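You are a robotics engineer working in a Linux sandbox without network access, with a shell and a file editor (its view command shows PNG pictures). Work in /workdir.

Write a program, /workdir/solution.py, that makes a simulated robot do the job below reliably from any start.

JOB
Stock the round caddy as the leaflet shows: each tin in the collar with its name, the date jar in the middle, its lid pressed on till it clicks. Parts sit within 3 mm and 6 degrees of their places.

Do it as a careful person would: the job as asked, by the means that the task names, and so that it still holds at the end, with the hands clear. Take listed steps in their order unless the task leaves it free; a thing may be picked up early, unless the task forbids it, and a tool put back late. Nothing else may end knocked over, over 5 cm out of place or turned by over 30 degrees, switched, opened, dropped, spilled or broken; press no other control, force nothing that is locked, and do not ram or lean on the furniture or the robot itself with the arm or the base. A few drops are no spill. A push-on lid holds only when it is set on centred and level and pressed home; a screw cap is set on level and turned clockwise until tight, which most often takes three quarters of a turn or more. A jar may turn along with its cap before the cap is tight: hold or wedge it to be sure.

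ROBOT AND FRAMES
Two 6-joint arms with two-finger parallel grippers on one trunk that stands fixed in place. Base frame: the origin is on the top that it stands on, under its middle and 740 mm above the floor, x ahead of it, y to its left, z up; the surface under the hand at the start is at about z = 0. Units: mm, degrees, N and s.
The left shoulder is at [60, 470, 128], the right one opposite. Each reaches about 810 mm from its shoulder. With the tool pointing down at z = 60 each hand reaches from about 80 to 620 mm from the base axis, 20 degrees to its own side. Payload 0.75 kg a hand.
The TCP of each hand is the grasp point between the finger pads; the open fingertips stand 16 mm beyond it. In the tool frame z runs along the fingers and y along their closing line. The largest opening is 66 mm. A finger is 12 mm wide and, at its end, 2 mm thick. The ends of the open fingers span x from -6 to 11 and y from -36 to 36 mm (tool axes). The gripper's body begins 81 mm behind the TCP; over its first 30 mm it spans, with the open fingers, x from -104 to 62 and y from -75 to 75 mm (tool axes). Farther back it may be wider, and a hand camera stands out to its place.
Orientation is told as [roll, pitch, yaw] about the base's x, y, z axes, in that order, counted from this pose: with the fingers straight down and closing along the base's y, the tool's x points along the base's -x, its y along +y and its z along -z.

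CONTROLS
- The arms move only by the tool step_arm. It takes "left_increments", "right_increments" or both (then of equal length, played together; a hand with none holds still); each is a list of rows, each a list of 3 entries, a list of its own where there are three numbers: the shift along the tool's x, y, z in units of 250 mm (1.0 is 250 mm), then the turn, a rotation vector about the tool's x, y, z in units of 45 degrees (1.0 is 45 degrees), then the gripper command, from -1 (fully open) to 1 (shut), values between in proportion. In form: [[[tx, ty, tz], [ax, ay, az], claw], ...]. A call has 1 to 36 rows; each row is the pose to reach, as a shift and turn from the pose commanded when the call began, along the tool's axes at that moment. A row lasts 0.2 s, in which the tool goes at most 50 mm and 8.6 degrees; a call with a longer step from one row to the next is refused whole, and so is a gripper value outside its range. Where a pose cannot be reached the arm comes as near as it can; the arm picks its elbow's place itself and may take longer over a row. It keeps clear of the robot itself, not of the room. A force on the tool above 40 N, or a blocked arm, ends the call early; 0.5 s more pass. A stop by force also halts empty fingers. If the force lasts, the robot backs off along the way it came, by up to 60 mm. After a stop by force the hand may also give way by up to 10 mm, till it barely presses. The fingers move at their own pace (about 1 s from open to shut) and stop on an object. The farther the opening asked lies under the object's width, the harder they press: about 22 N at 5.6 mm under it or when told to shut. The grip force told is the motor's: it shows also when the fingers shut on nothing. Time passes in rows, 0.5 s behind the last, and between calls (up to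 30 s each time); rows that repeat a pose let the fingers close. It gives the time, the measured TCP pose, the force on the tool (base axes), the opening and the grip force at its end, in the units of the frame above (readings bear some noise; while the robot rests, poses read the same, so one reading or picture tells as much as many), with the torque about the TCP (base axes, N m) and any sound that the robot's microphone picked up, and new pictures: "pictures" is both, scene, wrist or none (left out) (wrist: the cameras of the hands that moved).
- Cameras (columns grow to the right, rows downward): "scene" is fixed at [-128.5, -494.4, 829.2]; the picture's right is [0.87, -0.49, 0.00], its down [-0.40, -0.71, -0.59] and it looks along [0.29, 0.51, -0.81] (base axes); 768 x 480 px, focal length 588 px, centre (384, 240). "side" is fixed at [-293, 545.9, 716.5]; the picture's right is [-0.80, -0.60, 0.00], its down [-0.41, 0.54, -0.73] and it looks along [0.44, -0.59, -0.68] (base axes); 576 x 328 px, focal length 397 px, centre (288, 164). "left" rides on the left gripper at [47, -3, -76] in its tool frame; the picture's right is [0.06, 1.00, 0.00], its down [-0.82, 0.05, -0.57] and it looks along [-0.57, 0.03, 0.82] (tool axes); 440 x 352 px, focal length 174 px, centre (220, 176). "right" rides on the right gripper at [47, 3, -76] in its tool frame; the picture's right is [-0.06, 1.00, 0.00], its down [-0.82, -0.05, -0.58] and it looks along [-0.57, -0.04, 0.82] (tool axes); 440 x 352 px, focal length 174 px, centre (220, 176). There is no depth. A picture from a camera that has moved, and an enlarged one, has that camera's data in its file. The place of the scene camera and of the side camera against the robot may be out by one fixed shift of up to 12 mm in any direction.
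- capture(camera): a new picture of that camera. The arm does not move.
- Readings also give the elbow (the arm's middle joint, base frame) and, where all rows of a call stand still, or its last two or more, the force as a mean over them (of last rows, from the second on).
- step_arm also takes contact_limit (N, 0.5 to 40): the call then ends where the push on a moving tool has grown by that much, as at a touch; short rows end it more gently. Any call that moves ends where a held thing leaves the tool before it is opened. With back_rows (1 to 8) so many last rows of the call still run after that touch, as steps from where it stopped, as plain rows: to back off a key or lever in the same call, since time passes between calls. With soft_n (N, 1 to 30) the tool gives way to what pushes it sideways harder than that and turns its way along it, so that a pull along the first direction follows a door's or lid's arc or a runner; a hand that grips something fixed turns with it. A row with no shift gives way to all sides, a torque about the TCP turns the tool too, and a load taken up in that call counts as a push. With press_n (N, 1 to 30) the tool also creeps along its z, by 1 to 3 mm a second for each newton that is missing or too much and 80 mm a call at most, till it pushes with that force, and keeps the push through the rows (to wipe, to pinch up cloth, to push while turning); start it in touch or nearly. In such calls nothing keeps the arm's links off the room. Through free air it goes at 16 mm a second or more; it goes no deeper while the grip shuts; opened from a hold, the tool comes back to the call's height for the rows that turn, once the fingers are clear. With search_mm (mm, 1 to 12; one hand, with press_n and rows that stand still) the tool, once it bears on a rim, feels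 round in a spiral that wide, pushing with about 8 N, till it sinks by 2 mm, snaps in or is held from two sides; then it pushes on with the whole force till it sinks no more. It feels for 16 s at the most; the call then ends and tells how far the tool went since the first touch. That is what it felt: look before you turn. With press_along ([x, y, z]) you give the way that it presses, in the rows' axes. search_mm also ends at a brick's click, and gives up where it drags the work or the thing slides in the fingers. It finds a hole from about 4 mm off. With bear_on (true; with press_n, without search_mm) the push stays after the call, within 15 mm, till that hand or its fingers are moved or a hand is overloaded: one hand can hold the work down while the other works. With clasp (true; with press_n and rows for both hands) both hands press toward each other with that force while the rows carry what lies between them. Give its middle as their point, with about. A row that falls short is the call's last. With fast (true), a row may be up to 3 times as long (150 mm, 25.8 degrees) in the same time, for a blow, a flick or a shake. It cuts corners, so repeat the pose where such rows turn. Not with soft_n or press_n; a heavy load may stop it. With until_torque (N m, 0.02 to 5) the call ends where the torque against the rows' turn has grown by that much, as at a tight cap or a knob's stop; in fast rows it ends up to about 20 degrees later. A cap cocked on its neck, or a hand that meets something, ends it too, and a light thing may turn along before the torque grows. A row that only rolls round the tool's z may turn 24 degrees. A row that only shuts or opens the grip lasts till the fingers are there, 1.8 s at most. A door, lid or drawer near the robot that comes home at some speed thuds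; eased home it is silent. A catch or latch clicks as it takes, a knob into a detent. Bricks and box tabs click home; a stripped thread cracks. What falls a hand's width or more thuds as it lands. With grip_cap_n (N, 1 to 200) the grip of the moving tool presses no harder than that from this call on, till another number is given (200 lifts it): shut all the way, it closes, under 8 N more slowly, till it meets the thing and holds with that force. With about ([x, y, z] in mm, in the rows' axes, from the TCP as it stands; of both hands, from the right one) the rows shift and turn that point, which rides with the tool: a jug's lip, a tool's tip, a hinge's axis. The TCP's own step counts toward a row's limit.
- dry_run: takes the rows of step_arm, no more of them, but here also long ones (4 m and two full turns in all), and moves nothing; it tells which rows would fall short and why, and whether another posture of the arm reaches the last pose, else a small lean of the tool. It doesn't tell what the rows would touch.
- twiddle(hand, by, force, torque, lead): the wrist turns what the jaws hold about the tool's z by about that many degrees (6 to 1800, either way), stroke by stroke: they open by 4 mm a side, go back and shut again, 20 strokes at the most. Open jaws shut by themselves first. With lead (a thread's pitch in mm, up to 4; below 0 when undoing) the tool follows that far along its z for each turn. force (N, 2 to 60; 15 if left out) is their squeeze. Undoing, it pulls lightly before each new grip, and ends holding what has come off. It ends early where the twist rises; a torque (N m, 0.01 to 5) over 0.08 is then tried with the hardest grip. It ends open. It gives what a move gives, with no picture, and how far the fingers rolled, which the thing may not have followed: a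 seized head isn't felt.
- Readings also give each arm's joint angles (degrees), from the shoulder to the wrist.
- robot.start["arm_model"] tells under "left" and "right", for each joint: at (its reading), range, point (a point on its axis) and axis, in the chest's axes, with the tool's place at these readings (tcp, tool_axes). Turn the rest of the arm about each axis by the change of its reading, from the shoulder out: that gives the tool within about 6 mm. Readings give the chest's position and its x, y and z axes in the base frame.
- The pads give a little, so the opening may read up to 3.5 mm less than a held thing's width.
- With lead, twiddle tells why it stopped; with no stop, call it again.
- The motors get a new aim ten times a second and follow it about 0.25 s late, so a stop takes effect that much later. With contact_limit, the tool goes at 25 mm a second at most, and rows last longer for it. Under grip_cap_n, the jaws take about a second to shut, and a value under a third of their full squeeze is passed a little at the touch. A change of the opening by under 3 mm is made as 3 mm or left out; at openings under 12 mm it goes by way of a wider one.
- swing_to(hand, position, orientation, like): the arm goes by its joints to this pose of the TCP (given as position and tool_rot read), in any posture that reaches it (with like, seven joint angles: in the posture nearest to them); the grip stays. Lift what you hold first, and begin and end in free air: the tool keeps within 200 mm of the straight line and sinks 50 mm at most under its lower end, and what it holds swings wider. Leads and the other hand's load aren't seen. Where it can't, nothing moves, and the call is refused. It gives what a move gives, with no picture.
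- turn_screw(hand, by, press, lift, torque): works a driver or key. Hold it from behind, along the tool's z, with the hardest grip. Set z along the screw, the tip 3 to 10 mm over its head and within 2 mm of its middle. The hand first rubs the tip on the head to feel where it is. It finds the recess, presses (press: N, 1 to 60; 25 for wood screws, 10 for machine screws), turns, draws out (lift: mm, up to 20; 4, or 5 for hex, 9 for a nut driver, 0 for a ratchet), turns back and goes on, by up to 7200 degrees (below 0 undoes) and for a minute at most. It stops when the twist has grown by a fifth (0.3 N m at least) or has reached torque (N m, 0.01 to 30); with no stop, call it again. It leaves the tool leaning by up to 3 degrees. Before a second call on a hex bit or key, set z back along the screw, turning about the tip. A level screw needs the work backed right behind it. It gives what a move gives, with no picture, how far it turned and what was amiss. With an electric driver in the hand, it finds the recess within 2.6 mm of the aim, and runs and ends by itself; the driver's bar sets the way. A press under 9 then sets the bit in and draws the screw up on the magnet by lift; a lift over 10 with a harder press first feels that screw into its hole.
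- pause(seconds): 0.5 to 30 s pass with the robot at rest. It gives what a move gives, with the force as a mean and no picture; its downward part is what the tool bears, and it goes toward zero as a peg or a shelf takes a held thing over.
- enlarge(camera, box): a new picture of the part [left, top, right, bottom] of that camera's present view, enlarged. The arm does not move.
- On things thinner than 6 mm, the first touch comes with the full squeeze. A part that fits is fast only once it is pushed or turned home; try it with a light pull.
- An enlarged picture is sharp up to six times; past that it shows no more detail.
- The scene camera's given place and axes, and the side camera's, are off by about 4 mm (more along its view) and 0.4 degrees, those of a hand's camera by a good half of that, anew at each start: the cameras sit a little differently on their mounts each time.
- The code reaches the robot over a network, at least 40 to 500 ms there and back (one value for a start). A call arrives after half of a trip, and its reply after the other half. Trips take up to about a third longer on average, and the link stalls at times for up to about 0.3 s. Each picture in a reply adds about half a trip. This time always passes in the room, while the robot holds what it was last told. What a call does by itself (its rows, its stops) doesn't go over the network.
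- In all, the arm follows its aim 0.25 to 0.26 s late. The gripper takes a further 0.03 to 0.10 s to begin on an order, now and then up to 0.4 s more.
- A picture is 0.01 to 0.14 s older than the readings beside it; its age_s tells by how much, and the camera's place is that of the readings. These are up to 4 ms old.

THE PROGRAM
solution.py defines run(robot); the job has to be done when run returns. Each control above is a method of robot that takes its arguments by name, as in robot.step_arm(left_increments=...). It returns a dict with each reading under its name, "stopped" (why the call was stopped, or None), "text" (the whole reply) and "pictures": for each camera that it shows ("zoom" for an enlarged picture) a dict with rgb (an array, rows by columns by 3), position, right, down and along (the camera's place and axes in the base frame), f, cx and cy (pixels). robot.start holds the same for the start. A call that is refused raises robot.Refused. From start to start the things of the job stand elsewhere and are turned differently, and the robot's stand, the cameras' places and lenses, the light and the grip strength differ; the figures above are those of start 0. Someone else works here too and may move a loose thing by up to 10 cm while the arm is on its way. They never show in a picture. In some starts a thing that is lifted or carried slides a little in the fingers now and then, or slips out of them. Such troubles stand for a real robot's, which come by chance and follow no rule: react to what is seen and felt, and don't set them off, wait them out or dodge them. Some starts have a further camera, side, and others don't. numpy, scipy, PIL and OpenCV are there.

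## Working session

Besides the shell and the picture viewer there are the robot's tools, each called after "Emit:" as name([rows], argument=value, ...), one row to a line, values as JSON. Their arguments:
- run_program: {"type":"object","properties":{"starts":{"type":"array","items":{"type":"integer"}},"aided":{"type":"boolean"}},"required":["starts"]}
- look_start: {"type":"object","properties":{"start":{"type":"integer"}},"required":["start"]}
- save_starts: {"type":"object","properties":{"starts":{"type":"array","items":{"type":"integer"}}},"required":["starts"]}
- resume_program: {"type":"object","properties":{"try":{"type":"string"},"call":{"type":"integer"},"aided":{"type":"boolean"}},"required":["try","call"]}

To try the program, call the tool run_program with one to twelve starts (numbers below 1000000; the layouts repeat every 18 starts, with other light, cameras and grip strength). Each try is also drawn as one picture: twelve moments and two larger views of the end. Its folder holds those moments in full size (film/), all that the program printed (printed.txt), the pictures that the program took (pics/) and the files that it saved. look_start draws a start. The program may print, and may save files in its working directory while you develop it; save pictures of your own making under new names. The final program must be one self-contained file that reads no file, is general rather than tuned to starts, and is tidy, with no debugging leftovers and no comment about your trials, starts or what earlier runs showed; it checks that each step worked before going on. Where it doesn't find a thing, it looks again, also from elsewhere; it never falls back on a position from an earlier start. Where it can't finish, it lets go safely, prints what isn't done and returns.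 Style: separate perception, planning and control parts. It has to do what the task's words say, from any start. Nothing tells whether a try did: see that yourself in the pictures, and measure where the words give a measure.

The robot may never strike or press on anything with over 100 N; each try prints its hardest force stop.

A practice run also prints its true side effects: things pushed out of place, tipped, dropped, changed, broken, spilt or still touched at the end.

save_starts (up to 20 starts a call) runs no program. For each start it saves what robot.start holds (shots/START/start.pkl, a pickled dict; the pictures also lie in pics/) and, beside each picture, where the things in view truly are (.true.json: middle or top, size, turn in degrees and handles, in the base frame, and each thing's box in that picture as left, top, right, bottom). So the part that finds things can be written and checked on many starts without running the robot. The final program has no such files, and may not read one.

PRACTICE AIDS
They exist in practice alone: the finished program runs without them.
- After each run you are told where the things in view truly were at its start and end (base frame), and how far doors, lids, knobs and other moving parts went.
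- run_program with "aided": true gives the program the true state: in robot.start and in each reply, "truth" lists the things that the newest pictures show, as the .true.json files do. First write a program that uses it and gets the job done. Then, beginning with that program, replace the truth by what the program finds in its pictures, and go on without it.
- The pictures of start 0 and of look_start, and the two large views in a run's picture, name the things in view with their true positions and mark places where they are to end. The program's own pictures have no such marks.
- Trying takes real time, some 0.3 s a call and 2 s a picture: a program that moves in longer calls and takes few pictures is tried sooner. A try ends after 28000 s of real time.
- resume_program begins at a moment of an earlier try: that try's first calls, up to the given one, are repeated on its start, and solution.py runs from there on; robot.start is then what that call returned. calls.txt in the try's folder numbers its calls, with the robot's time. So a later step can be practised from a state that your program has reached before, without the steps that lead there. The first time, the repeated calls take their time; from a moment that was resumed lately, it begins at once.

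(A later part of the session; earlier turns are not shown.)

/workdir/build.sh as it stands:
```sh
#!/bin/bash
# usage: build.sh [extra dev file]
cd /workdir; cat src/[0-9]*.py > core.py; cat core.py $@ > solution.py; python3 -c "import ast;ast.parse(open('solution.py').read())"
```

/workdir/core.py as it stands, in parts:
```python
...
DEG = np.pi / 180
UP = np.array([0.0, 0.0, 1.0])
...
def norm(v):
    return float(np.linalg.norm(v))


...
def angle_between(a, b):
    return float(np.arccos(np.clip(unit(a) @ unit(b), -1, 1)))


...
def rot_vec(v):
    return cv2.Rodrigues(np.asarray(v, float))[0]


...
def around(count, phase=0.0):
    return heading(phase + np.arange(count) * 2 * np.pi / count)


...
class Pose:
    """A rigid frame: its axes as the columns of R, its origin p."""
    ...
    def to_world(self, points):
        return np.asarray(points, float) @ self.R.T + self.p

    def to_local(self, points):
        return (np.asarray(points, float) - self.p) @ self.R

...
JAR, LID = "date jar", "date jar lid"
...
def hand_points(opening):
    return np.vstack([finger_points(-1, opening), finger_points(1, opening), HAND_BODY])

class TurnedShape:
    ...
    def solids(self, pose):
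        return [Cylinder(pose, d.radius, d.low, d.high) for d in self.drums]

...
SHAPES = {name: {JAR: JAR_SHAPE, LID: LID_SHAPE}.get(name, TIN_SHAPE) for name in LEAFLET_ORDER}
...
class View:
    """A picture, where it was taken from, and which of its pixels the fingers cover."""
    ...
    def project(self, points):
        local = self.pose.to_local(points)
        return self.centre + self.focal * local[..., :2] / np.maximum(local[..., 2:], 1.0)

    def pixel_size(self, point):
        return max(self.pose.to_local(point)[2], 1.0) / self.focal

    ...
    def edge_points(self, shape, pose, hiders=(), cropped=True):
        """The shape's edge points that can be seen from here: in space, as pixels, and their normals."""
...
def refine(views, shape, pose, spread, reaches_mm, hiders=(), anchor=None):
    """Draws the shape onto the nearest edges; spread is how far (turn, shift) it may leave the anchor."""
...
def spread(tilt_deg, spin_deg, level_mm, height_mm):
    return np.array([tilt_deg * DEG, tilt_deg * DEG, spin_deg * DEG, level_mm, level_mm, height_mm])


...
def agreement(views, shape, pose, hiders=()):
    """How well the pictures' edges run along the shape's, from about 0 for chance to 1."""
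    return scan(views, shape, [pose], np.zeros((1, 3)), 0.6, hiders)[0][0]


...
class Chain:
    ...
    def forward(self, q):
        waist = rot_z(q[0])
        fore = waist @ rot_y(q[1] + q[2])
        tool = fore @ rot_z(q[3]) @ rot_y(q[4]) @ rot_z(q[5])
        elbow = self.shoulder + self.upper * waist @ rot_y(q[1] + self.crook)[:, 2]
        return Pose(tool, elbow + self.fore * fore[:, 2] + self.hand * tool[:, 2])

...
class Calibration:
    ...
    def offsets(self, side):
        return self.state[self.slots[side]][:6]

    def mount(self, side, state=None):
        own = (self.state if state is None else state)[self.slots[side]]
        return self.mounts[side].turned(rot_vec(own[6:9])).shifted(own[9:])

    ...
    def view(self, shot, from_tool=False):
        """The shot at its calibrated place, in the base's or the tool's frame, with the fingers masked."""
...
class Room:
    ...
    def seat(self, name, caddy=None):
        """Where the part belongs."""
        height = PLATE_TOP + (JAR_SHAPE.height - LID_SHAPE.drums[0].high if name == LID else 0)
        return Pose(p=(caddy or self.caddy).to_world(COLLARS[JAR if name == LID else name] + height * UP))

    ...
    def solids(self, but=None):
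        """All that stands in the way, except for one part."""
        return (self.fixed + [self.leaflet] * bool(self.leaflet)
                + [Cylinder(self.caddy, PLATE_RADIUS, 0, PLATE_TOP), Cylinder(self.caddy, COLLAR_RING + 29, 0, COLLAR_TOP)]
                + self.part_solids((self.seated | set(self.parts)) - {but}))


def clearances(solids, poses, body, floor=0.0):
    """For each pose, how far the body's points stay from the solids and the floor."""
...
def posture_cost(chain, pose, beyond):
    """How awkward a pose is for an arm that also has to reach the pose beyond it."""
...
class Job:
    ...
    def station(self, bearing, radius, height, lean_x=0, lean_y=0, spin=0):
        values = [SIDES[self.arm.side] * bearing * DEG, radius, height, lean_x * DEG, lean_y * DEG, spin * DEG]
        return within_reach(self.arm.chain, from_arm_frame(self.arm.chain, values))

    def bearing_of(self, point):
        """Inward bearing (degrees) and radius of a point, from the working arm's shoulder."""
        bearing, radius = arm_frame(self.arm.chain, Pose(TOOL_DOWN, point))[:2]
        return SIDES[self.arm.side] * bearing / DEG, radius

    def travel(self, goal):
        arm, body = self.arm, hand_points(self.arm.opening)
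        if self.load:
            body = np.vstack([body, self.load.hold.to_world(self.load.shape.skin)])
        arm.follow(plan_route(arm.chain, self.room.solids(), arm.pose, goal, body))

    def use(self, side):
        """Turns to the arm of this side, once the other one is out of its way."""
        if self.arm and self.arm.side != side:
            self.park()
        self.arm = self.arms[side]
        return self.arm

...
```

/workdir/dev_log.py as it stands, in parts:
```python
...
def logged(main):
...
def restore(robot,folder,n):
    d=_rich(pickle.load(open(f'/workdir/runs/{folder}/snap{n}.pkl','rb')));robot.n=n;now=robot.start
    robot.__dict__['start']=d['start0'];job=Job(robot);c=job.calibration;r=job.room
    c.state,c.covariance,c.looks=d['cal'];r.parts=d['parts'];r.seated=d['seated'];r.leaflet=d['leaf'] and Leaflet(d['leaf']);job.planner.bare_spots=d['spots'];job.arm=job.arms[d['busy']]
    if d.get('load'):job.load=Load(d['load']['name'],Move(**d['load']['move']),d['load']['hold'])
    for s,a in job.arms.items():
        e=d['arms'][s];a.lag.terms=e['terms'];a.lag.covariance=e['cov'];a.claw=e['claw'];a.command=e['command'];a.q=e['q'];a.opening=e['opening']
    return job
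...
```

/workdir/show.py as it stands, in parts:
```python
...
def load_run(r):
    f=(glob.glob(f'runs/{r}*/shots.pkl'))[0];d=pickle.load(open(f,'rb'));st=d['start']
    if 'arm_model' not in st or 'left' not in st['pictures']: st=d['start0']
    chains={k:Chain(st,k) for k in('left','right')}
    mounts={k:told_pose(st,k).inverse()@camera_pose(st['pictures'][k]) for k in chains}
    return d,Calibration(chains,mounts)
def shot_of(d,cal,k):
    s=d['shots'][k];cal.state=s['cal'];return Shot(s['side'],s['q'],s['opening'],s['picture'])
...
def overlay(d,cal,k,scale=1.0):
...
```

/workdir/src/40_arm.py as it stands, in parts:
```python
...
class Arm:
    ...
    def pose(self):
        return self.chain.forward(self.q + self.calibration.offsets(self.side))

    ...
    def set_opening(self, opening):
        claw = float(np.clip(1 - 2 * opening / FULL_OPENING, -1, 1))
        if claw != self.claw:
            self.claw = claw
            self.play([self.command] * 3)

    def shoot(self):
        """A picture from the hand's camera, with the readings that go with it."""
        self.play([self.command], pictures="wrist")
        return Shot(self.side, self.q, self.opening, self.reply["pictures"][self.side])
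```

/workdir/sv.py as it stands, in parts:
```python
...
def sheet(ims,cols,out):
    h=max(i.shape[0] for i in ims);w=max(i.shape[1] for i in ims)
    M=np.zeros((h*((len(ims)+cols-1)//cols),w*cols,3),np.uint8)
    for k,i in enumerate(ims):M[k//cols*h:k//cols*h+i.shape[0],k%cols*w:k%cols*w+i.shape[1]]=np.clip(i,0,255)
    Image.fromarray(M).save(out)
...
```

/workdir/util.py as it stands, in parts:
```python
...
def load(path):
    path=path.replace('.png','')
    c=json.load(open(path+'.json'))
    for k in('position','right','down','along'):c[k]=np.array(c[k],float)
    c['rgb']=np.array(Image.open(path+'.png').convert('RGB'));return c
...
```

View /workdir/v/a.png

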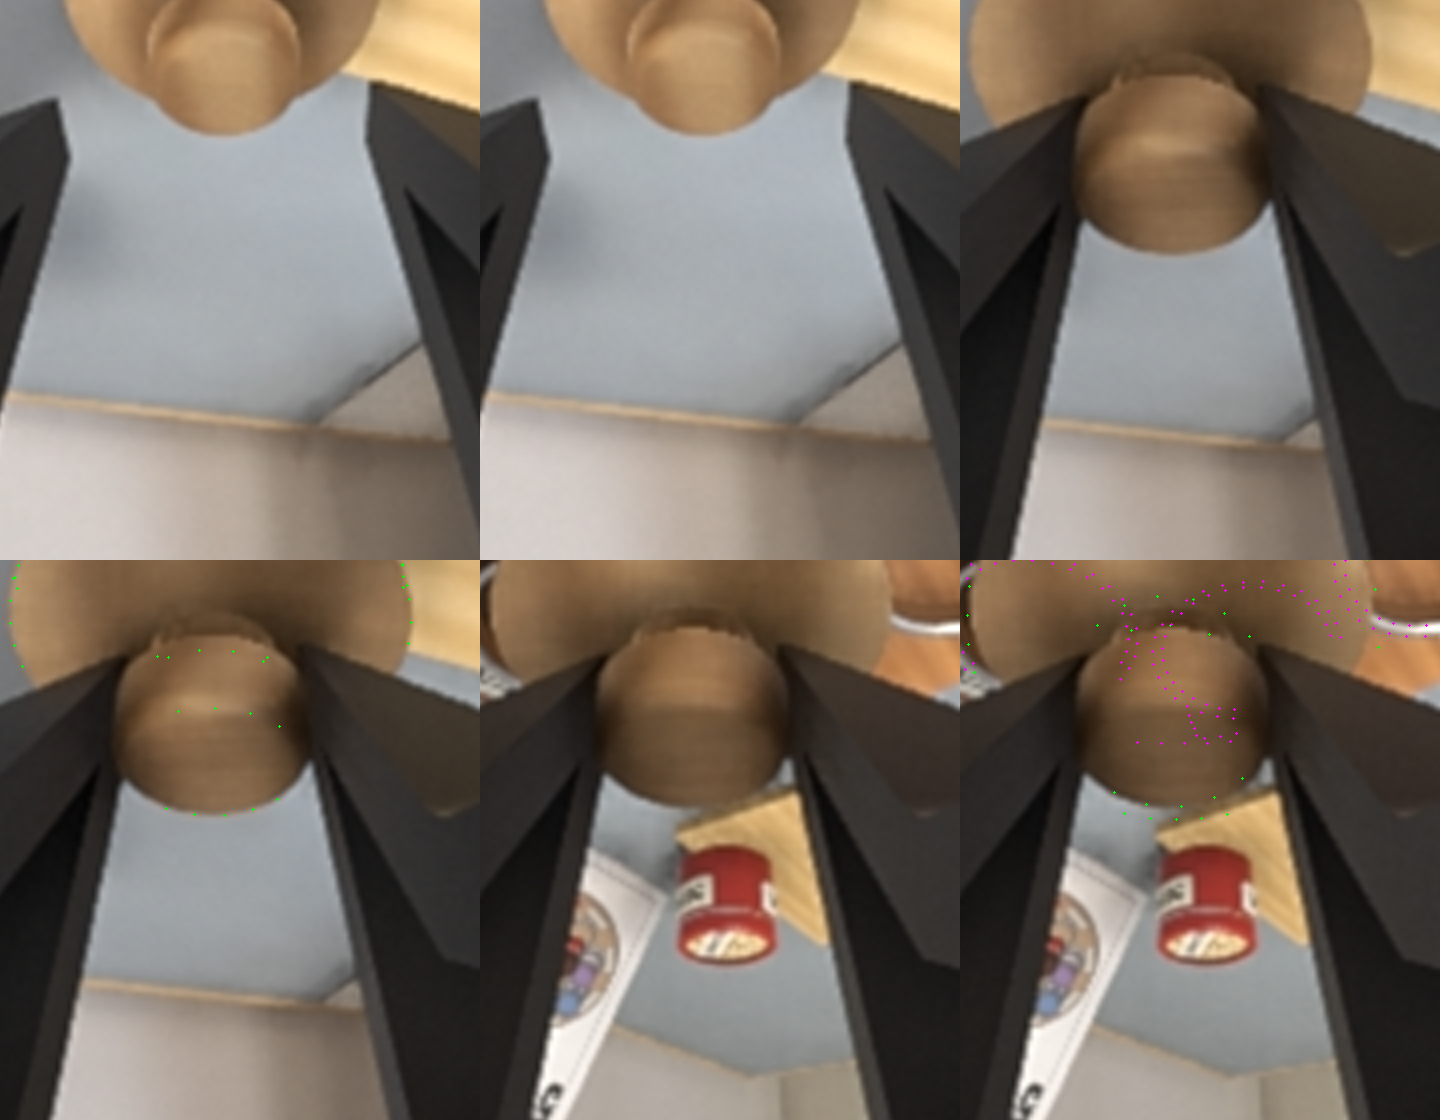

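```bash
cd /workdir; grep "== call" runs/018_start25/log.txt | head -3; cat > dev_b.py <<'EOF'
def main(robot):
    job=restore(robot,'018_start25',N);arm=job.use('right');out=[]
    for name in (LID,JAR):
      p=job.room.parts[name].p;b,r=job.bearing_of(p)
      for vals in ((b,r-90,50,0,-35),(b,r-60,110,0,-10)):
        job.travel(job.station(*vals));sh=arm.shoot();v=job.calibration.view(sh);c=v.project(p+22*UP);h=50/v.pixel_size(p)
        box=[int(max(c[0]-h,0)),int(max(c[1]-h,0)),int(min(c[0]+h,440)),int(min(c[1]+h,352))]
        z=robot.enlarge(camera='right',box=box)['pictures']['zoom'];print(box,z['rgb'].shape,z['f'],z['cx'],z['cy'],z['along'],sh.picture['along'])
        out.append((name,z,v.pose.R,v.pose.p,sh.picture,p))
    pickle.dump(out,open('zoom.pkl','wb'))
run=logged(main)
EOF
N=$(grep "== call" runs/018_start25/log.txt | head -1 | cut -d' ' -f3); sed -i "s/,N)/,$N)/" dev_b.py; ./build.sh dev_log.py dev_b.py
```

```text
== call 65 date jar
== call 82 date jar lid
== call 112 pistachio
```

Emit:
resume_program(try="018_start25", call=65)

```text
start 25: the program ran to its end; ended at 195 s after 1 calls; force stops 1, the hardest at 40 N; side effects: caddy pumpkin is still touched; picture: runs/019_start25/film.png
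truly, at the start (base frame, mm): round caddy middle [255.0, 0.0, 16.0], turned -90.0 degrees; walnut tin middle [106.0, -245.0, 28.0], turned -20.0 degrees; sesame tin middle [274.0, 204.0, 33.0], turned -46.0 degrees; coconut tin middle [87.0, 275.0, 23.0], turned -134.0 degrees; cardamom tin middle [179.0, -338.0, 33.0], turned 33.0 degrees; ghee tin middle [179.0, 210.0, 33.0], turned -97.0 degrees; pumpkin seed tin middle [269.0, -326.0, 33.0], turned -25.0 degrees; cashew tin middle [272.0, 321.0, 33.0], turned -97.0 degrees; pistachio tin middle [348.0, 311.0, 33.0], turned 97.0 degrees; date jar middle [246.0, -210.0, 43.0], turned 112.0 degrees; date jar lid middle [366.0, -335.0, 28.0], turned -89.0 degrees; jar board middle [253.0, -275.0, 5.0], turned -88.0 degrees; leaflet middle [523.0, -30.0, 133.0], turned -91.0 degrees; tin board middle [267.0, 279.0, 5.0], turned -97.0 degrees
truly, at the end (base frame, mm): round caddy middle [255.0, 0.0, 16.0], turned -90.0 degrees; walnut tin middle [106.0, -245.0, 28.0], turned -20.0 degrees; sesame tin middle [274.0, 204.0, 33.0], turned -46.0 degrees; coconut tin middle [87.0, 275.0, 23.0], turned -134.0 degrees; cardamom tin middle [179.0, -338.0, 33.0], turned 33.0 degrees; ghee tin middle [179.0, 210.0, 33.0], turned -97.0 degrees; pumpkin seed tin middle [283.0, -318.0, 33.0], turned -27.0 degrees; cashew tin middle [272.0, 321.0, 33.0], turned -97.0 degrees; pistachio tin middle [348.0, 311.0, 33.0], turned 97.0 degrees; date jar middle [246.0, -210.0, 43.0], turned 112.0 degrees; date jar lid middle [366.0, -335.0, 28.0], turned -89.0 degrees; jar board middle [253.0, -275.0, 5.0], turned -88.0 degrees; tin board middle [267.0, 279.0, 5.0], turned -97.0 degrees; leaflet middle [523.0, -30.0, 133.0],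 turned -91.0 degrees
l
    raise Trouble(f"the {self.side} arm did not finish its move ({fault})")
<run_path>.Trouble: the right arm did not finish its move (stopped in row 22 (right hand): the force on the tool passed its limit at 40 N (the readings are from after the stop); the commanded pose is now the measured one)
```

```bash
cd /workdir; grep -v straight runs/019*/log.txt | cut -c1-200; python3 - <<'EOF'
from sv import *
Z=pickle.load(open('runs/019_start25/zoom.pkl','rb'))
sheet([cv2.resize(np.asarray(z[1]['rgb']),None,fx=1.4,fy=1.4,interpolation=cv2.INTER_CUBIC) for z in Z],2,'v/a.png')
EOF
```

```text
      TEXT 66 ['stops so far: 1, the hardest at 40 N', 'stopped in row 22 (right hand): the force on the tool passed its limit at 40 N (the readings are from after the stop); the commanded pose is now
Traceback (most recent call last):
  File "solution.py", line 1690, in run
    try: main(robot)
         ~~~~^^^^^^^
  File "solution.py", line 1751, in main
    job.travel(job.station(*vals));sh=arm.shoot();v=job.calibration.view(sh);c=v.project(p+22*UP);h=50/v.pixel_size(p)
    ~~~~~~~~~~^^^^^^^^^^^^^^^^^^^^
  File "solution.py", line 1373, in travel
    arm.follow(plan_route(arm.chain, self.room.solids(), arm.pose, goal, body))
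    ~~~~~~~~~~^^^^^^^^^^^^^^^^^^^^^^^^^^^^^^^^^^^^^^^^^^^^^^^^^^^^^^^^^^^^^^^^^
  File "solution.py", line 1278, in follow
    self.send(aims + [driven] * 3 + [self.aim(goal, 0 * ways)])
    ~~~~~~~~~^^^^^^^^^^^^^^^^^^^^^^^^^^^^^^^^^^^^^^^^^^^^^^^^^^
  File "solution.py", line 1263, in send
    self.play(commands[1:])
    ~~~~~~~~~^^^^^^^^^^^^^^
  File "solution.py", line 1653, in g
    r=f(*a,**k);after(r,*a,**k);return r
  File "solution.py", line 1241, in play
    self.call(self.robot.step_arm, **{self.side + "_increments": rows}, **options)
    ~~~~~~~~~^^^^^^^^^^^^^^^^^^^^^^^^^^^^^^^^^^^^^^^^^^^^^^^^^^^^^^^^^^^^^^^^^^^^^
  File "solution.py", line 1252, in call
    raise Trouble(f"the {self.side} arm did not finish its move ({fault})")
<run_path>.Trouble: the right arm did not finish its move (stopped in row 22 (right hand): the force on the tool passed its limit at 40 N (the readings are from after the stop); the commanded pose is 
cpu 0.054242979999999996Traceback (most recent call last):
  File "<stdin>", line 2, in <module>
FileNotFoundError: [Errno 2] No such file or directory: 'runs/019_start25/zoom.pkl'
```

View /workdir/v/a.png

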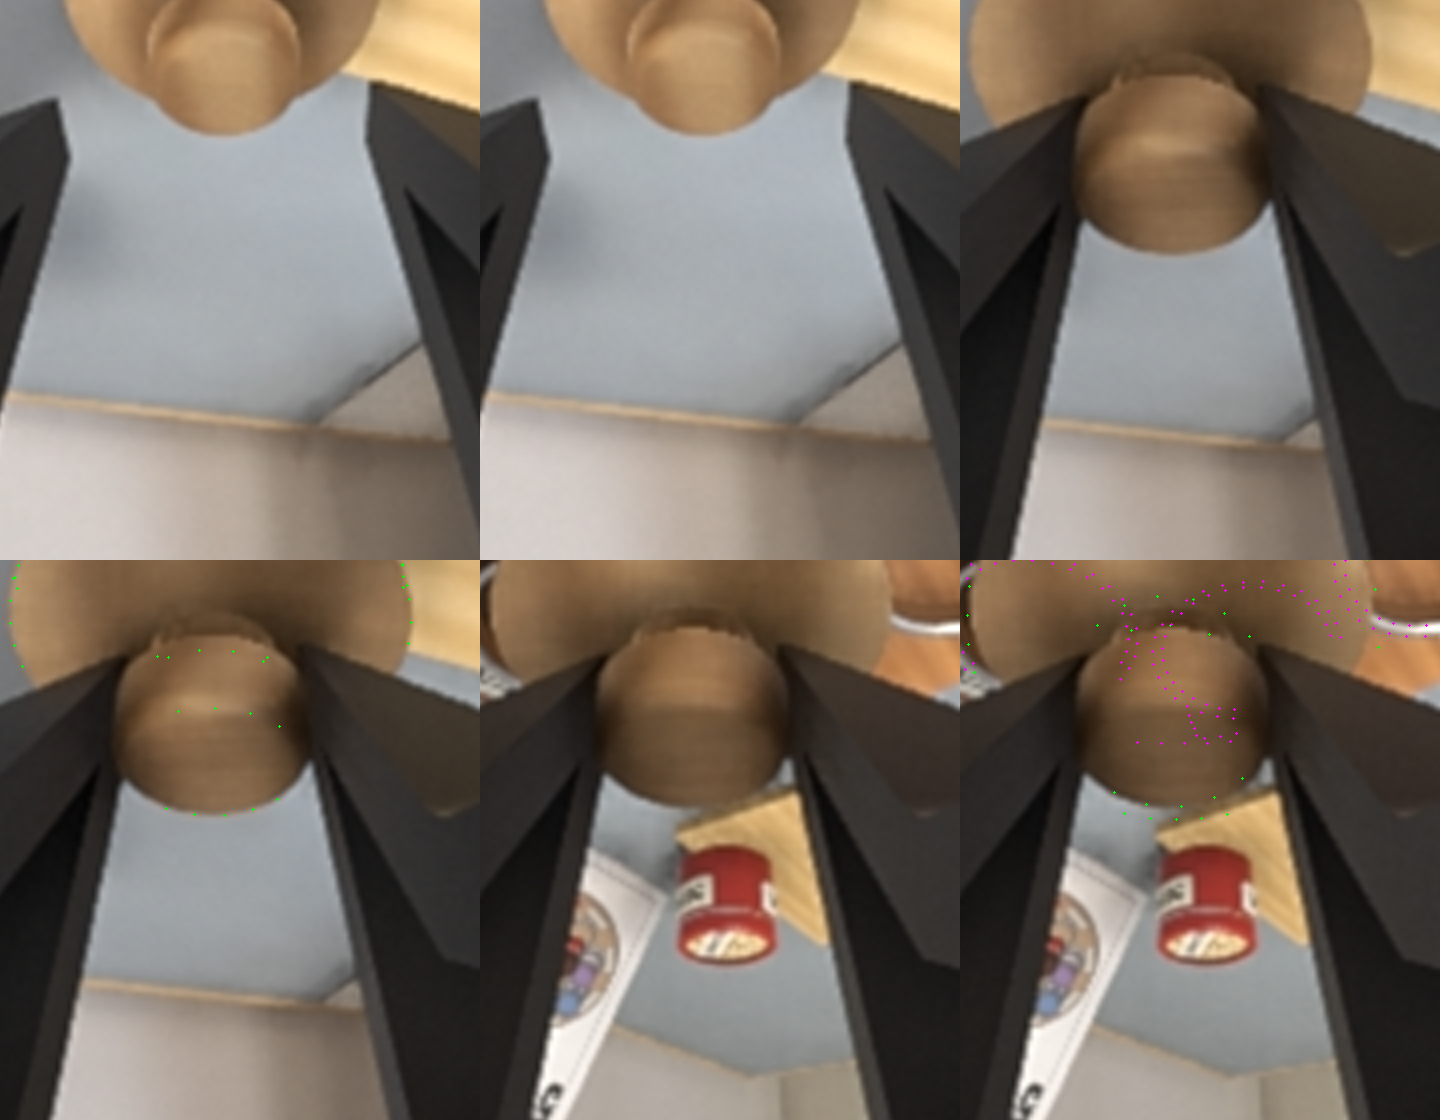

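```bash
cd /workdir; cat > dev_b.py <<'EOF'
def main(robot):
    job=restore(robot,'018_start25',82);arm=job.use('right');out=[]
    for name,p,elev in ((LID,job.room.parts[LID].p,22),(LID,job.room.parts[LID].p,50),(JAR,job.room.seat(JAR).p+25*UP,20),(JAR,job.room.seat(JAR).p+25*UP,55)):
        b,r=job.bearing_of(p);opts=[]
        for db in (-15,-8,0,8,15):
          for dr in (-170,-140,-110,-80,-50):
            for z in (40,60,80,100,120):
              for ly in (-50,-35,-20,0):
                for sp in(-40,0,40):
                  t=job.station(b+db,r+dr,z,0,ly,sp);cam=t@job.calibration.mount('right');l=cam.to_local(p+20*UP)
                  if l[2]<60 or abs(l[0]/l[2])>.5 or not -.7<l[1]/l[2]<-.1 or posture_cost(arm.chain,t,t)>100:continue
                  d=cam.p-p-20*UP;opts.append((abs(np.arcsin(d[2]/norm(d))/DEG-elev)+norm(d)/15,t))
        opts.sort(key=lambda o:o[0]);t=next(t for c,t in opts if clearances(job.room.solids(),[t],hand_points(66),10)[0]>20)
        arm.set_opening(66);job.travel(t);sh=arm.shoot();v=job.calibration.view(sh);c=v.project(p+20*UP);h=48/v.pixel_size(p)
        box=[int(max(c[0]-h,0)),int(max(c[1]-h,0)),int(min(c[0]+h,440)),int(min(c[1]+h,352))]
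        z=robot.enlarge(camera='right',box=box)['pictures']['zoom'];print(box,z['rgb'].shape,z['f'],z['cx'],z['cy'],z['along'],sh.picture['along'])
        out.append((name,z,v.pose.R,v.pose.p,sh.picture,p))
    pickle.dump(out,open('zoom.pkl','wb'))
run=logged(main)
EOF
./build.sh dev_log.py dev_b.py
```

```text
(no output)
```

Emit:
resume_program(try="018_start25", call=82)

```text
start 25: the program ran to its end; ended at 295 s after 13 calls; force stops 0; side effects: none; picture: runs/020_start25/film.png
truly, at the start (base frame, mm): round caddy middle [255.0, 0.0, 16.0], turned -90.0 degrees; walnut tin middle [106.0, -245.0, 28.0], turned -20.0 degrees; sesame tin middle [274.0, 204.0, 33.0], turned -46.0 degrees; coconut tin middle [87.0, 275.0, 23.0], turned -134.0 degrees; cardamom tin middle [179.0, -338.0, 33.0], turned 33.0 degrees; ghee tin middle [179.0, 210.0, 33.0], turned -97.0 degrees; pumpkin seed tin middle [269.0, -326.0, 33.0], turned -25.0 degrees; cashew tin middle [272.0, 321.0, 33.0], turned -97.0 degrees; pistachio tin middle [348.0, 311.0, 33.0], turned 97.0 degrees; date jar middle [246.0, -210.0, 43.0], turned 112.0 degrees; date jar lid middle [366.0, -335.0, 28.0], turned -89.0 degrees; jar board middle [253.0, -275.0, 5.0], turned -88.0 degrees; leaflet middle [523.0, -30.0, 133.0], turned -91.0 degrees; tin board middle [267.0, 279.0, 5.0], turned -97.0 degrees
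truly, at the end (base frame, mm): round caddy middle [255.0, 0.0, 16.0], turned -90.0 degrees; walnut tin middle [106.0, -245.0, 28.0], turned -20.0 degrees; sesame tin middle [274.0, 204.0, 33.0], turned -46.0 degrees; coconut tin middle [87.0, 275.0, 23.0], turned -134.0 degrees; cardamom tin middle [179.0, -338.0, 33.0], turned 33.0 degrees; ghee tin middle [179.0, 210.0, 33.0], turned -97.0 degrees; pumpkin seed tin middle [269.0, -326.0, 33.0], turned -25.0 degrees; cashew tin middle [272.0, 321.0, 33.0], turned -97.0 degrees; pistachio tin middle [348.0, 311.0, 33.0], turned 97.0 degrees; date jar middle [254.0, 0.0, 53.0], turned 127.0 degrees; date jar lid middle [366.0, -335.0, 28.0], turned -89.0 degrees; jar board middle [253.0, -275.0, 5.0], turned -88.0 degrees; leaflet middle [523.0, -30.0, 133.0], turned -91.0 degrees; tin board middle [267.0, 279.0, 5.0], turned -97.0 degrees
```

```bash
cd /workdir; grep -v straight runs/020*/log.txt | cut -c1-200 | head -20; python3 - <<'EOF'
from sv import *
Z=pickle.load(open('runs/020_start25/zoom.pkl','rb'))
sheet([cv2.resize(np.asarray(z[1]['rgb']),(520,520),interpolation=cv2.INTER_CUBIC) for z in Z],2,'v/a.png')
EOF
```

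```text
      shot 0 right t=274 [ 263.2 -308.8  100.1] open 63.7 true None
      TEXT 86 ['3.95 times; it has an f, cx and cy of its own']
[92, 86, 181, 175] (352, 440, 3) 690.1 550.2 356.0 [ 0.8  0.5 -0.4] [ 0.8  0.5 -0.4]
      shot 1 right t=280 [ 308.3 -318.8  102.3] open 63.7 true None
      TEXT 89 ['3.42 times; it has an f, cx and cy of its own']
[115, 47, 217, 150] (352, 440, 3) 596.3 404.5 440.9 [ 0.5  0.6 -0.6] [ 0.5  0.6 -0.6]
      shot 2 right t=287 [224.3 -72.8  98.6] open 63.7 true None
      TEXT 92 ['3.74 times; it has an f, cx and cy of its own']
[143, 112, 237, 206] (352, 440, 3) 653.4 332.3 239.7 [ 0.   0.9 -0.4] [ 0.   0.9 -0.4]
      shot 3 right t=294 [237.3 -45.  119.8] open 63.7 true None
      TEXT 95 ['3.56 times; it has an f, cx and cy of its own']
[193, 96, 292, 195] (352, 440, 3) 620.4 140.0 284.4 [ 0.6  0.4 -0.6] [ 0.6  0.4 -0.6]
cpu 0.7504400999999999
```

```bash
cd /workdir; cat > t_zoom.py <<'EOF'
from sv import *
Z=pickle.load(open('runs/020_start25/zoom.pkl','rb'));ims=[]
for name,z,R,p,pic,at in Z:
    v=View(z,Pose(R,p));sh=SHAPES[name];P=Pose(p=at if name==LID else at-25*UP)
    f=refine([v],sh,P,spread(1,1,3,3),(3,2,1.5,1,.6,.4));print(name,f.pose.p,f.support,agreement([v],sh,f.pose))
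    im=cv2.resize(np.asarray(z['rgb']),None,fx=1.7,fy=1.7,interpolation=cv2.INTER_CUBIC)
    for q in (v.edge_points(sh,f.pose)[1]+.5)*1.7-.5:cv2.circle(im,(int(round(q[0])),int(round(q[1]))),1,(0,255,0),-1)
    ims.append(im)
sheet(ims,2,'v/a.png')
EOF
python3 t_zoom.py
```

```text
date jar lid [ 365.91 -334.72   11.25] 0.2694460513583662 0.29202795028686523
date jar lid [ 369.25 -333.64   10.61] 0.45313428913873444 0.4315906763076782
date jar [255.97   2.36  21.66] 0.3880940289749883 0.30463919043540955
date jar [256.26   1.59  21.64] 0.46832178432810184 0.452145516872406
```

View /workdir/v/a.png

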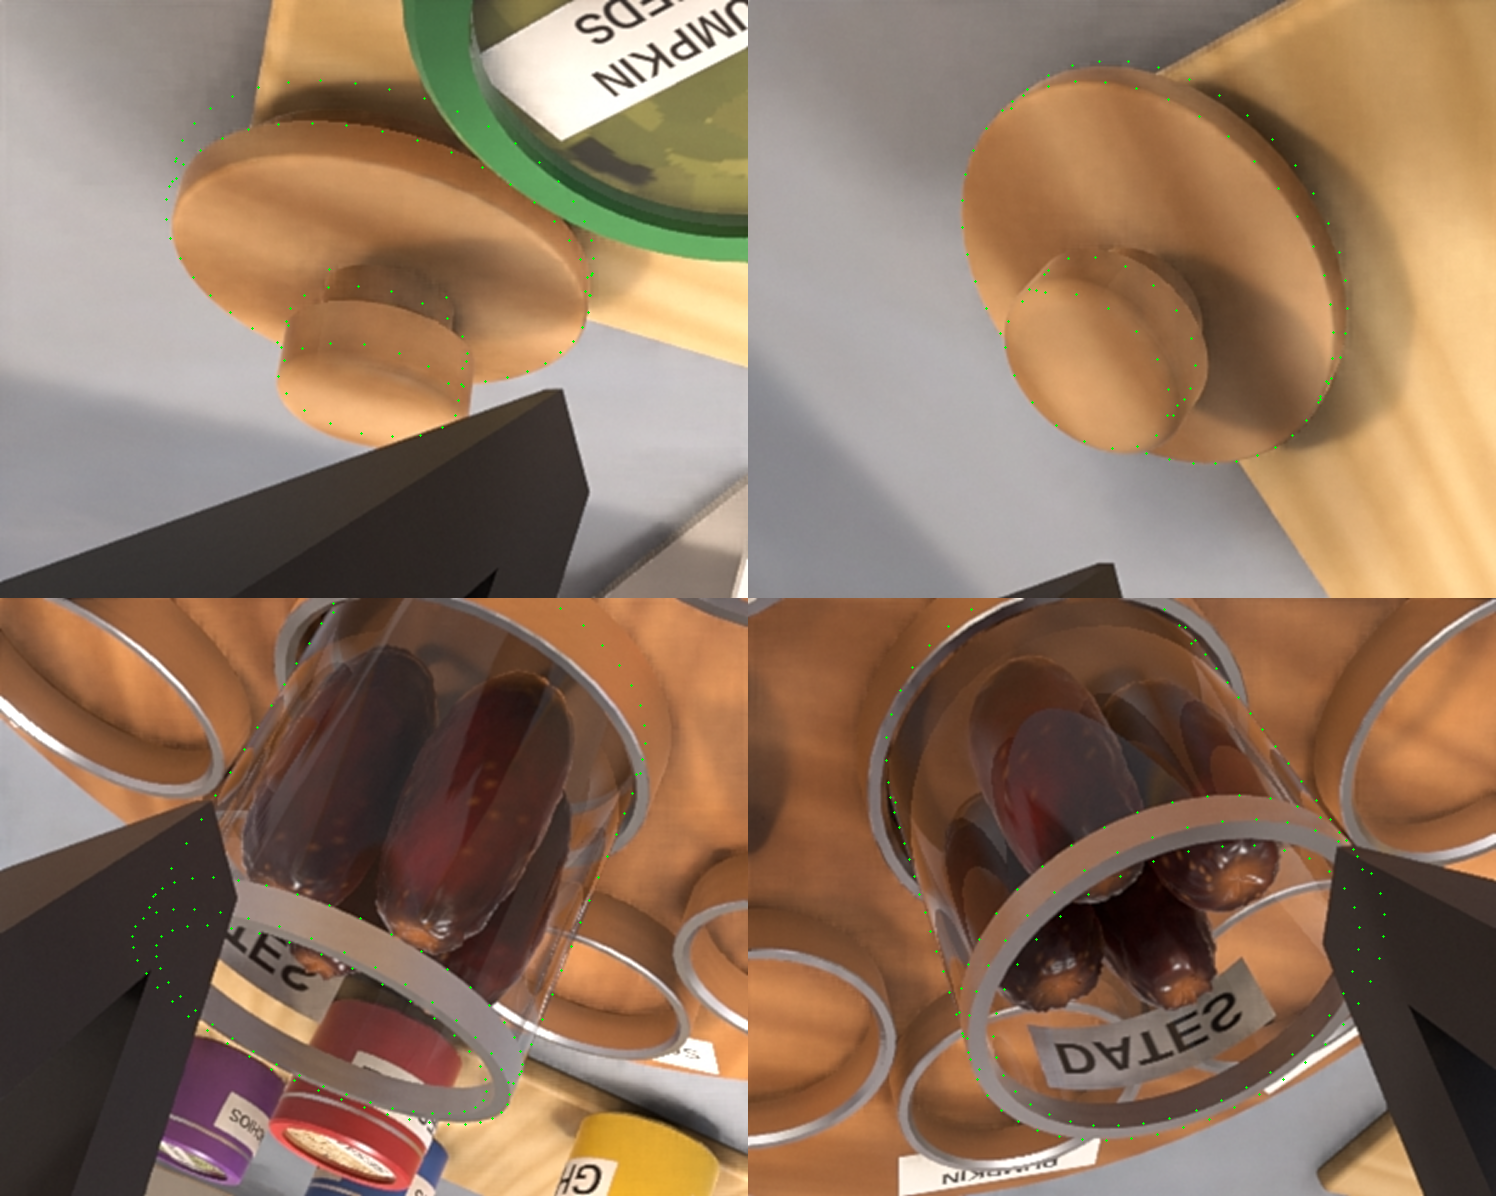

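```bash
cd /workdir; cat > t_zoom2.py <<'EOF'
from sv import *
from scipy.optimize import least_squares
Z=pickle.load(open('runs/020_start25/zoom.pkl','rb'))
L=[dict(ft=[(173,222),(200,180),(260,160),(340,160),(420,180),(500,215),(560,270),(587,310),(560,362),(490,382),(270,343),(210,300),(180,260)],
 fb=[(190,160),(250,125),(300,120),(400,135),(480,172)],nb=[(328,283),(370,265),(420,278),(450,310)],kb=[(285,325),(330,300),(390,305),(440,328),(470,360)],
 kt=[(278,372),(310,352),(370,360),(430,382),(465,412),(285,400),(330,430),(380,445)]),
 dict(ft=[(963,205),(985,130),(1040,90),(1100,83),(1200,120),(1280,200),(1330,310),(1325,400),(1280,448),(1200,462),(1150,455),(1003,320),(975,260)],
 fb=[(1050,75),(1105,66),(1180,85),(1260,150),(1320,235),(1342,310)],kb=[(1055,255),(1100,250),(1150,270),(1190,315),(1207,360)],nb=[(1120,248),(1160,260),(1190,290),(1201,330)],
 kt=[(1020,298),(1060,278),(1110,295),(1155,345),(1172,400),(1160,440),(1120,452),(1060,432),(1020,388),(1004,335)])]
def res(x):
    ft,kb,kt,rn,rk=x[:5];rings=dict(ft=(29,ft),fb=(29,6.5),nb=(rn,ft),kb=(rk,kb),kt=(rk,kt));o=[]
    for i in(0,1):
        name,z,R,p,pic,at=Z[i];v=View(z,Pose(R,p));d=x[5+5*i:10+5*i];P=Pose(rot_vec([d[3]*DEG,d[4]*DEG,0]),at+d[:3])
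        for k,pts in L[i].items():
            c=v.project(P.to_world(rings[k][0]*around(2000)+rings[k][1]*UP));q=(np.array(pts)-[748*i,0]+.5)/1.7-.5
            o+=list(np.linalg.norm(c[None]-q[:,None],axis=2).min(1))
        o+=list(d[:3]/4)+list(d[3:]/.5)
    return np.array(o)
r=least_squares(res,np.r_[11,24,34,8.5,12,np.zeros(10)]+.01,diff_step=None,x_scale=1,loss='soft_l1');print(r.x,np.abs(r.fun).mean())
EOF
python3 t_zoom2.py
```

```text
[12.52 22.94 32.32  8.21 12.84 -1.33  1.3   5.41  1.29  0.33 -2.21  1.53  5.02  0.74  2.17] 1.3812525353431584
```

```bash
cd /workdir; cat > t_slide.py <<'EOF'
from show import *
import re,os
np.set_printoptions(precision=1)
def things(t):return t['things'] if isinstance(t,dict) else t
for r in sorted(glob.glob('runs/'+sys.argv[1]+'*')):
    if not os.path.exists(r+'/shots.pkl'):continue
    d,cal=load_run(r[5:]);last=None
    for kind,k,h,R,p in d['events']:
        if kind!='hand':continue
        sh=shot_of(d,cal,k);tool=cal.chains[sh.side].forward(sh.q+cal.offsets(sh.side));part=tool@Pose(R,p);mid=part.to_world(h/2*UP)
        T=min((t for t in things(d['shots'][k]['truth']) if t['size'][0]<60 and abs(t['size'][2]-h)<3),key=lambda t:norm(t['centre']-mid),default=None)
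        if T is None:continue
        rel=tool.to_local(T['centre']);est=Pose(R,p).to_world(h/2*UP);tl=angle_between(part.axis,UP)/DEG
        now=(k,T['name'],rel,est,T['tilt'],tl)
        if last and last[0]==k-1 and last[1]==T['name'] and (norm(est-last[3])>2 or abs(T['tilt']-tl)>3.5 or abs(rel[2]-last[2][2])>3):
            print(r[5:],k,T['name'],'true moved',rel-last[2],'est moved',est-last[3],'tilt true %d est %.1f'%(T['tilt'],tl),'(before %d %.1f)'%last[4:])
        last=now
EOF
python3 t_slide.py 018 | grep -v "start23 4[0-9]"; for s in 18 20 24 27; do grep -B7 -A0 "does not go down" runs/018_start$s/log.txt | grep -E "in hand|lowered|shot" | cut -c1-150; echo; done
```

```text
018_start18 128 cardamom tin true moved [-2.4 -1.7 -0.3] est moved [ 4.   0.8 -2.7] tilt true 4 est 0.8 (before 14 14.5)
018_start18 129 cardamom tin true moved [-0.8 -0.1  0.7] est moved [ 0.2  0.  -0.4] tilt true 5 est 0.2 (before 4 0.8)
018_start18 142 sesame tin true moved [-0.2 -0.3 -0.9] est moved [-6.   0.2  3.9] tilt true 3 est 12.0 (before 0 0.1)
018_start18 143 sesame tin true moved [ 0.4 -0.2 -0.1] est moved [ 0.2  0.  -0.2] tilt true 10 est 0.2 (before 3 12.0)
018_start18 144 sesame tin true moved [0.1 0.4 1. ] est moved [ 0.1 -0.   0.2] tilt true 10 est 0.1 (before 10 0.2)
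018_start20 31 date jar true moved [ 3.3  0.8 -0.6] est moved [ 1.9 -0.5 -1.9] tilt true 2 est 1.4 (before 2 1.1)
018_start21 44 pistachio tin true moved [-4.  -1.9  2.6] est moved [ 0.5 -0.1  2.2] tilt true 0 est 0.4 (before 0 0.2)
018_start21 66 ghee tin true moved [1.8 3.2 1.7] est moved [2.6 0.  6.5] tilt true 1 est 5.0 (before 0 0.3)
018_start21 67 ghee tin true moved [ 1.  -1.1  1.4] est moved [-0.1 -0.1  0.1] tilt true 5 est 0.0 (before 1 5.0)
018_start21 84 sesame tin true moved [ 6.  -4.6 -2.9] est moved [-0.1 -0.2  0.2] tilt true 4 est 0.2 (before 24 26.9)
018_start21 85 sesame tin true moved [ 0.3 -0.2  0. ] est moved [ 0.  -0.2 -0.2] tilt true 4 est 0.1 (before 4 0.2)
018_start22 38 date jar lid true moved [0.4 0.  0.3] est moved [-0.1 -0.  -0. ] tilt true 1 est 17.7 (before 0 18.6)
018_start22 39 date jar lid true moved [ 0.6  0.5 -0.7] est moved [-0. -0.  0.] tilt true 2 est 16.8 (before 1 17.7)
018_start22 40 date jar lid true moved [-0.2  0.3  0.4] est moved [-0.  -0.   0.2] tilt true 3 est 15.9 (before 2 16.8)
018_start22 41 date jar lid true moved [ 0.4 -0.3  0.2] est moved [-0.  -0.1 -0.1] tilt true 4 est 15.0 (before 3 15.9)
018_start22 42 date jar lid true moved [-0.   0.7 -0.5] est moved [0.  0.  0.1] tilt true 4 est 14.3 (before 4 15.0)
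018_start22 43 date jar lid true moved [-0.5 -0.2  0.4] est moved [-0.1  0.1  0. ] tilt true 5 est 13.6 (before 4 14.3)
018_start22 44 date jar lid true moved [ 0.3  0.2 -0.2] est moved [ 0.  -0.2  0.1] tilt true 6 est 13.1 (before 5 13.6)
018_start22 45 date jar lid true moved [ 0.2  0.5 -0.2] est moved [-0.   0.1 -0. ] tilt true 6 est 12.9 (before 6 13.1)
018_start22 46 date jar lid true moved [-0.4 -0.3  0.2] est moved [-0.  -0.1  0.1] tilt true 6 est 12.7 (before 6 12.9)
018_start23 38 date jar lid true moved [-1.3  1.5 -0.1] est moved [ 3.3  0.4 -4.5] tilt true 0 est 22.7 (before 0 0.1)
018_start23 39 date jar lid true moved [ 0.6 -1.  -0.4] est moved [-0.  -0.3 -0.3] tilt true 22 est 1.2 (before 0 22.7)
018_start24 50 date jar true moved [-4.3 -0.6 -0.2] est moved [ 0.4 -0.3 -0.3] tilt true 29 est 0.1 (before 18 11.8)
018_start24 51 date jar true moved [ 0.4 -0.2 -0.5] est moved [-0.1  0.1 -0.1] tilt true 29 est 0.2 (before 29 0.1)
018_start24 56 date jar lid true moved [-0.   0.9  0.6] est moved [-1.   0.7  0.1] tilt true 0 est 9.4 (before 0 0.1)
018_start24 96 ghee tin true moved [ 2.3 -2.6  7.2] est moved [ 1.8 -0.   6.7] tilt true 1 est 1.1 (before 0 0.1)
018_start26 37 date jar lid true moved [ 4.3 -1.2  7.8] est moved [ 2.9 -0.1  7.5] tilt true 0 est 12.2 (before 0 0.3)
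018_start26 38 date jar lid true moved [-0.1 -0.  -0.4] est moved [-0.2 -0.2  0. ] tilt true 13 est 0.2 (before 0 12.2)
018_start26 39 date jar lid true moved [ 0.4 -0.  -0.6] est moved [-0.1 -0.1  0.2] tilt true 13 est 0.1 (before 13 0.2)
018_start26 51 cashew tin true moved [-3.4 -3.5  3.1] est moved [0.1 0.  4.1] tilt true 1 est 1.2 (before 1 0.3)
018_start26 80 cardamom tin true moved [-1.7  2.4  4.6] est moved [2.5 0.3 2.6] tilt true 1 est 4.4 (before 0 0.3)
018_start26 81 cardamom tin true moved [ 0.4 -0.8  0.4] est moved [-2.5 -0.5  0.8] tilt true 4 est 1.6 (before 1 4.4)
018_start26 94 sesame tin true moved [-0.7  0.5  4. ] est moved [ 0.6 -0.1  3.3] tilt true 1 est 0.9 (before 0 0.2)
018_start26 108 walnut tin true moved [-3.2  3.6 -1.5] est moved [ 0.2  0.1 -0.2] tilt true 7 est 0.1 (before 14 12.7)
018_start26 109 walnut tin true moved [ 0.8 -0.4  0.5] est moved [ 0.4  0.4 -0.3] tilt true 7 est 0.2 (before 7 0.1)
018_start27 39 date jar lid true moved [-0.1  0.  -0.1] est moved [ 1.   0.  -2.1] tilt true 0 est 6.6 (before 0 0.1)
018_start27 40 date jar lid true moved [-0.6  0.1 -0.1] est moved [ 0.2 -0.1 -0.1] tilt true 7 est 0.2 (before 0 6.6)
018_start27 41 date jar lid true moved [ 0.5 -0.4 -0. ] est moved [ 0.1  0.1 -0.1] tilt true 7 est 0.3 (before 7 0.2)
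018_start27 42 date jar lid true moved [ 0.4  0.2 -0.6] est moved [-0.2 -0.   0.2] tilt true 7 est 0.1 (before 7 0.3)
018_start27 81 cardamom tin true moved [ 2.  -9.1 -0.7] est moved [ 2.7  0.  -0.9] tilt true 3 est 4.7 (before 23 22.0)
      shot 141 left t=1091 [135.2 -30.9  72.6] open 48.5 true ([134.0, -33.0, 61.0], -11.0, 0)
        in hand 0.59 [-0.   0.3 34.9] [-0.  -0.2]
   lowered [ 0.  -0.3  8.1]

      shot 32 right t=257 [306.6 103.9  87.4] open 57.0 true ([306.0, 101.0, 71.0], 122.0, 0)
        in hand 0.50 [20.7  0.5 44.1] [-21.4  -0.8]
   lowered [ 0.2  1.1 10.6]
      shot 36 right t=291 [305.9 103.6  87. ] open 57.0 true ([305.0, 101.0, 70.0], 122.0, 0)
        in hand 0.51 [20.7  0.5 43.8] [-21.4  -0.9]
   lowered [-0.2  0.9 10.5]

      shot 80 right t=637 [380.4  36.3  73.2] open 48.6 true ([381.0, 32.0, 61.0], 79.0, 0)
        in hand 0.60 [13.3 -0.2 32.4] [-20.1  -0.2]
   lowered [0.9 0.8 9.3]
      shot 88 right t=704 [380.7  36.   73.8] open 48.6 true ([381.0, 31.0, 62.0], 78.0, 0)
        in hand 0.60 [13.2 -0.4 32.3] [-20.2   0.2]
   lowered [ 1.1  1.4 10. ]
      shot 111 left t=927 [275.1 -73.   73.3] open 48.6 true ([274.0, -75.0, 60.0], -173.0, 0)
        in hand 0.58 [-11.4   0.3  33.8] [19.9 -0. ]
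   lowered [ 0.7 -1.7 10.1]

      shot 60 right t=520 [374.9  30.7  73.9] open 48.8 true ([381.0, 32.0, 62.0], 94.0, 0)
        in hand 0.61 [11.4 -0.1 33.1] [-19.8   0. ]
   lowered [0.3 0.6 9.1]
      shot 64 right t=548 [374.5  30.7  72.8] open 48.8 true ([380.0, 32.0, 61.0], 94.0, 1)
        in hand 0.62 [11.1 -0.4 33.2] [-19.7   0.8]
   lowered [0.2 1.7 9.8]
```

```bash
cd /workdir; sed -n '/== call.*cardamom/,$p' runs/018_start18/log.txt | grep -v straight | cut -c1-200 | sed -n 2,12p; echo; sed -n '/== call.*sesame/,$p' runs/018_start24/log.txt | grep -v straight | cut -c1-200 | sed -n 2,12p; echo;  sed -n '/== call.*date jar$/,$p' runs/018_start24/log.txt | grep -v straight | cut -c1-200 | sed -n 2,8p; grep -B3 -A3 "shot 48 " runs/018_start24/log.txt | cut -c1-200
```

```text
  plan cardamom right 0.2 tilt 0 final from [  63.8 -286.5    5.6] 14
      shot 67 right t=558 [  36.8 -283.6  113.7] open 66.0 true ([57.0, -288.0, 28.0], 98.0, 14)
        parts walnut [  64.2 -201.3    4.5] 15 cardamom [  53.  -282.2   -0.6] 0
  plan cardamom right 0.1 tilt 0 final from [  53.  -282.2   -0.6] 0
      shot 68 right t=564 [  52.8 -282.9  110.5] open 66.0 true ([57.0, -288.0, 28.0], 98.0, 14)
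        parts walnut [  64.8 -203.1    3. ] 15 cardamom [  61.3 -282.7    2.9] 12
  plan cardamom right 0.2 tilt 0 final from [  61.3 -282.7    2.9] 12
      shot 69 right t=569 [  37.6 -283.5  112.6] open 66.0 true ([57.0, -288.0, 28.0], 98.0, 14)
        parts walnut [  64.7 -201.4    2.1] 14 cardamom [  60.  -274.4    2.4] 15
  plan cardamom right 0.2 tilt 0 final from [  60.  -274.4    2.4] 15
      shot 70 right t=577 [  41.3 -295.6  109.7] open 66.0 true ([57.0, -288.0, 28.0], 98.0, 14)

  plan sesame left 0.5 tilt 0 final from [430.9 208.9   9.5] 22
      shot 117 left t=982 [474.1 209.8 113. ] open 65.6 true ([440.0, 206.0, 31.0], 150.0, 24)
        parts sesame [446.4 209.2   2.1] 0
  plan sesame left 0.4 tilt 0 final from [446.4 209.2   2.1] 0
      shot 118 left t=990 [445.2 210.8 112. ] open 65.6 true ([440.0, 206.0, 31.0], 150.0, 24)
        parts sesame [430.8 209.4   7.7] 23
  plan sesame left 1.1 tilt 0 final from [430.8 209.4   7.7] 23
      shot 119 left t=999 [475.3 209.1 115.6] open 65.6 true ([440.0, 206.0, 31.0], 150.0, 24)
        parts sesame [446.7 209.5   1.5] 0
  plan sesame left 0.4 tilt 0 final from [446.7 209.5   1.5] 0
      shot 120 left t=1008 [446.1 208.8 108.6] open 65.6 true ([440.0, 206.0, 31.0], 150.0, 24)

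  plan date jar right 0.1 tilt 0 final from [ 434.9 -272.9    8.2] 19
      shot 28 right t=197 [ 477.7 -274.6  130.6] open 65.9 true ([443.0, -276.0, 40.0], -102.0, 20)
        parts date jar [ 451.4 -273.9   -1.2] 0
  plan date jar right 0.0 tilt 0 final from [ 451.4 -273.9   -1.2] 0
      shot 29 right t=206 [ 450.4 -273.9  126. ] open 65.9 true ([443.0, -276.0, 40.0], -102.0, 20)
        parts date jar [ 434.8 -274.7    4.9] 16
  plan date jar right 0.1 tilt 0 final from [ 434.8 -274.7    4.9] 16
        parts date jar [ 454.7 -271.1   -1.5] 0
          straight [ 454.7 -271.1   88.5] err [1.  0.5 2.6] [ 0.1 -0.2  0.1] F [11.9, 7.2, 2.6]
          straight [ 454.7 -271.1   88.5] err [ 0.6 -0.1  1.5] [ 0.2 -0.1  0.2] F [6.5, 4.6, 0.8]
      shot 48 right t=336 [ 455.1 -271.3   89.9] open 65.9 true ([443.0, -276.0, 40.0], -102.0, 20)
          straight [ 454.7 -271.5   53.6] err [-0.2 -0.2 -0.2] [ 0.2 -0.  -0. ] F [10.5, 5.1, 2.1]
          straight [ 454.4 -271.7   71.4] err [-2.8 -0.8 -2.8] [0.  0.5 0.2] F [0.8, 1.6, -3.6]
      shot 49 right t=345 [ 451.7 -272.4   68.7] open 58.6 true ([442.0, -280.0, 55.0], -101.0, 18)
```

```bash
cd /workdir; cat > t_v.py <<'EOF'
from show import *
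ims=[]
for r,ks in (('018_start18',(67,68,69)),('018_start24',(117,118,28))):
    d,cal=load_run(r)
    for k in ks: ims.append(overlay(d,cal,k,3)[90:630,420:900])
sheet(ims,3,'v/a.png')
EOF
python3 t_v.py
```

```text
(no output)
```

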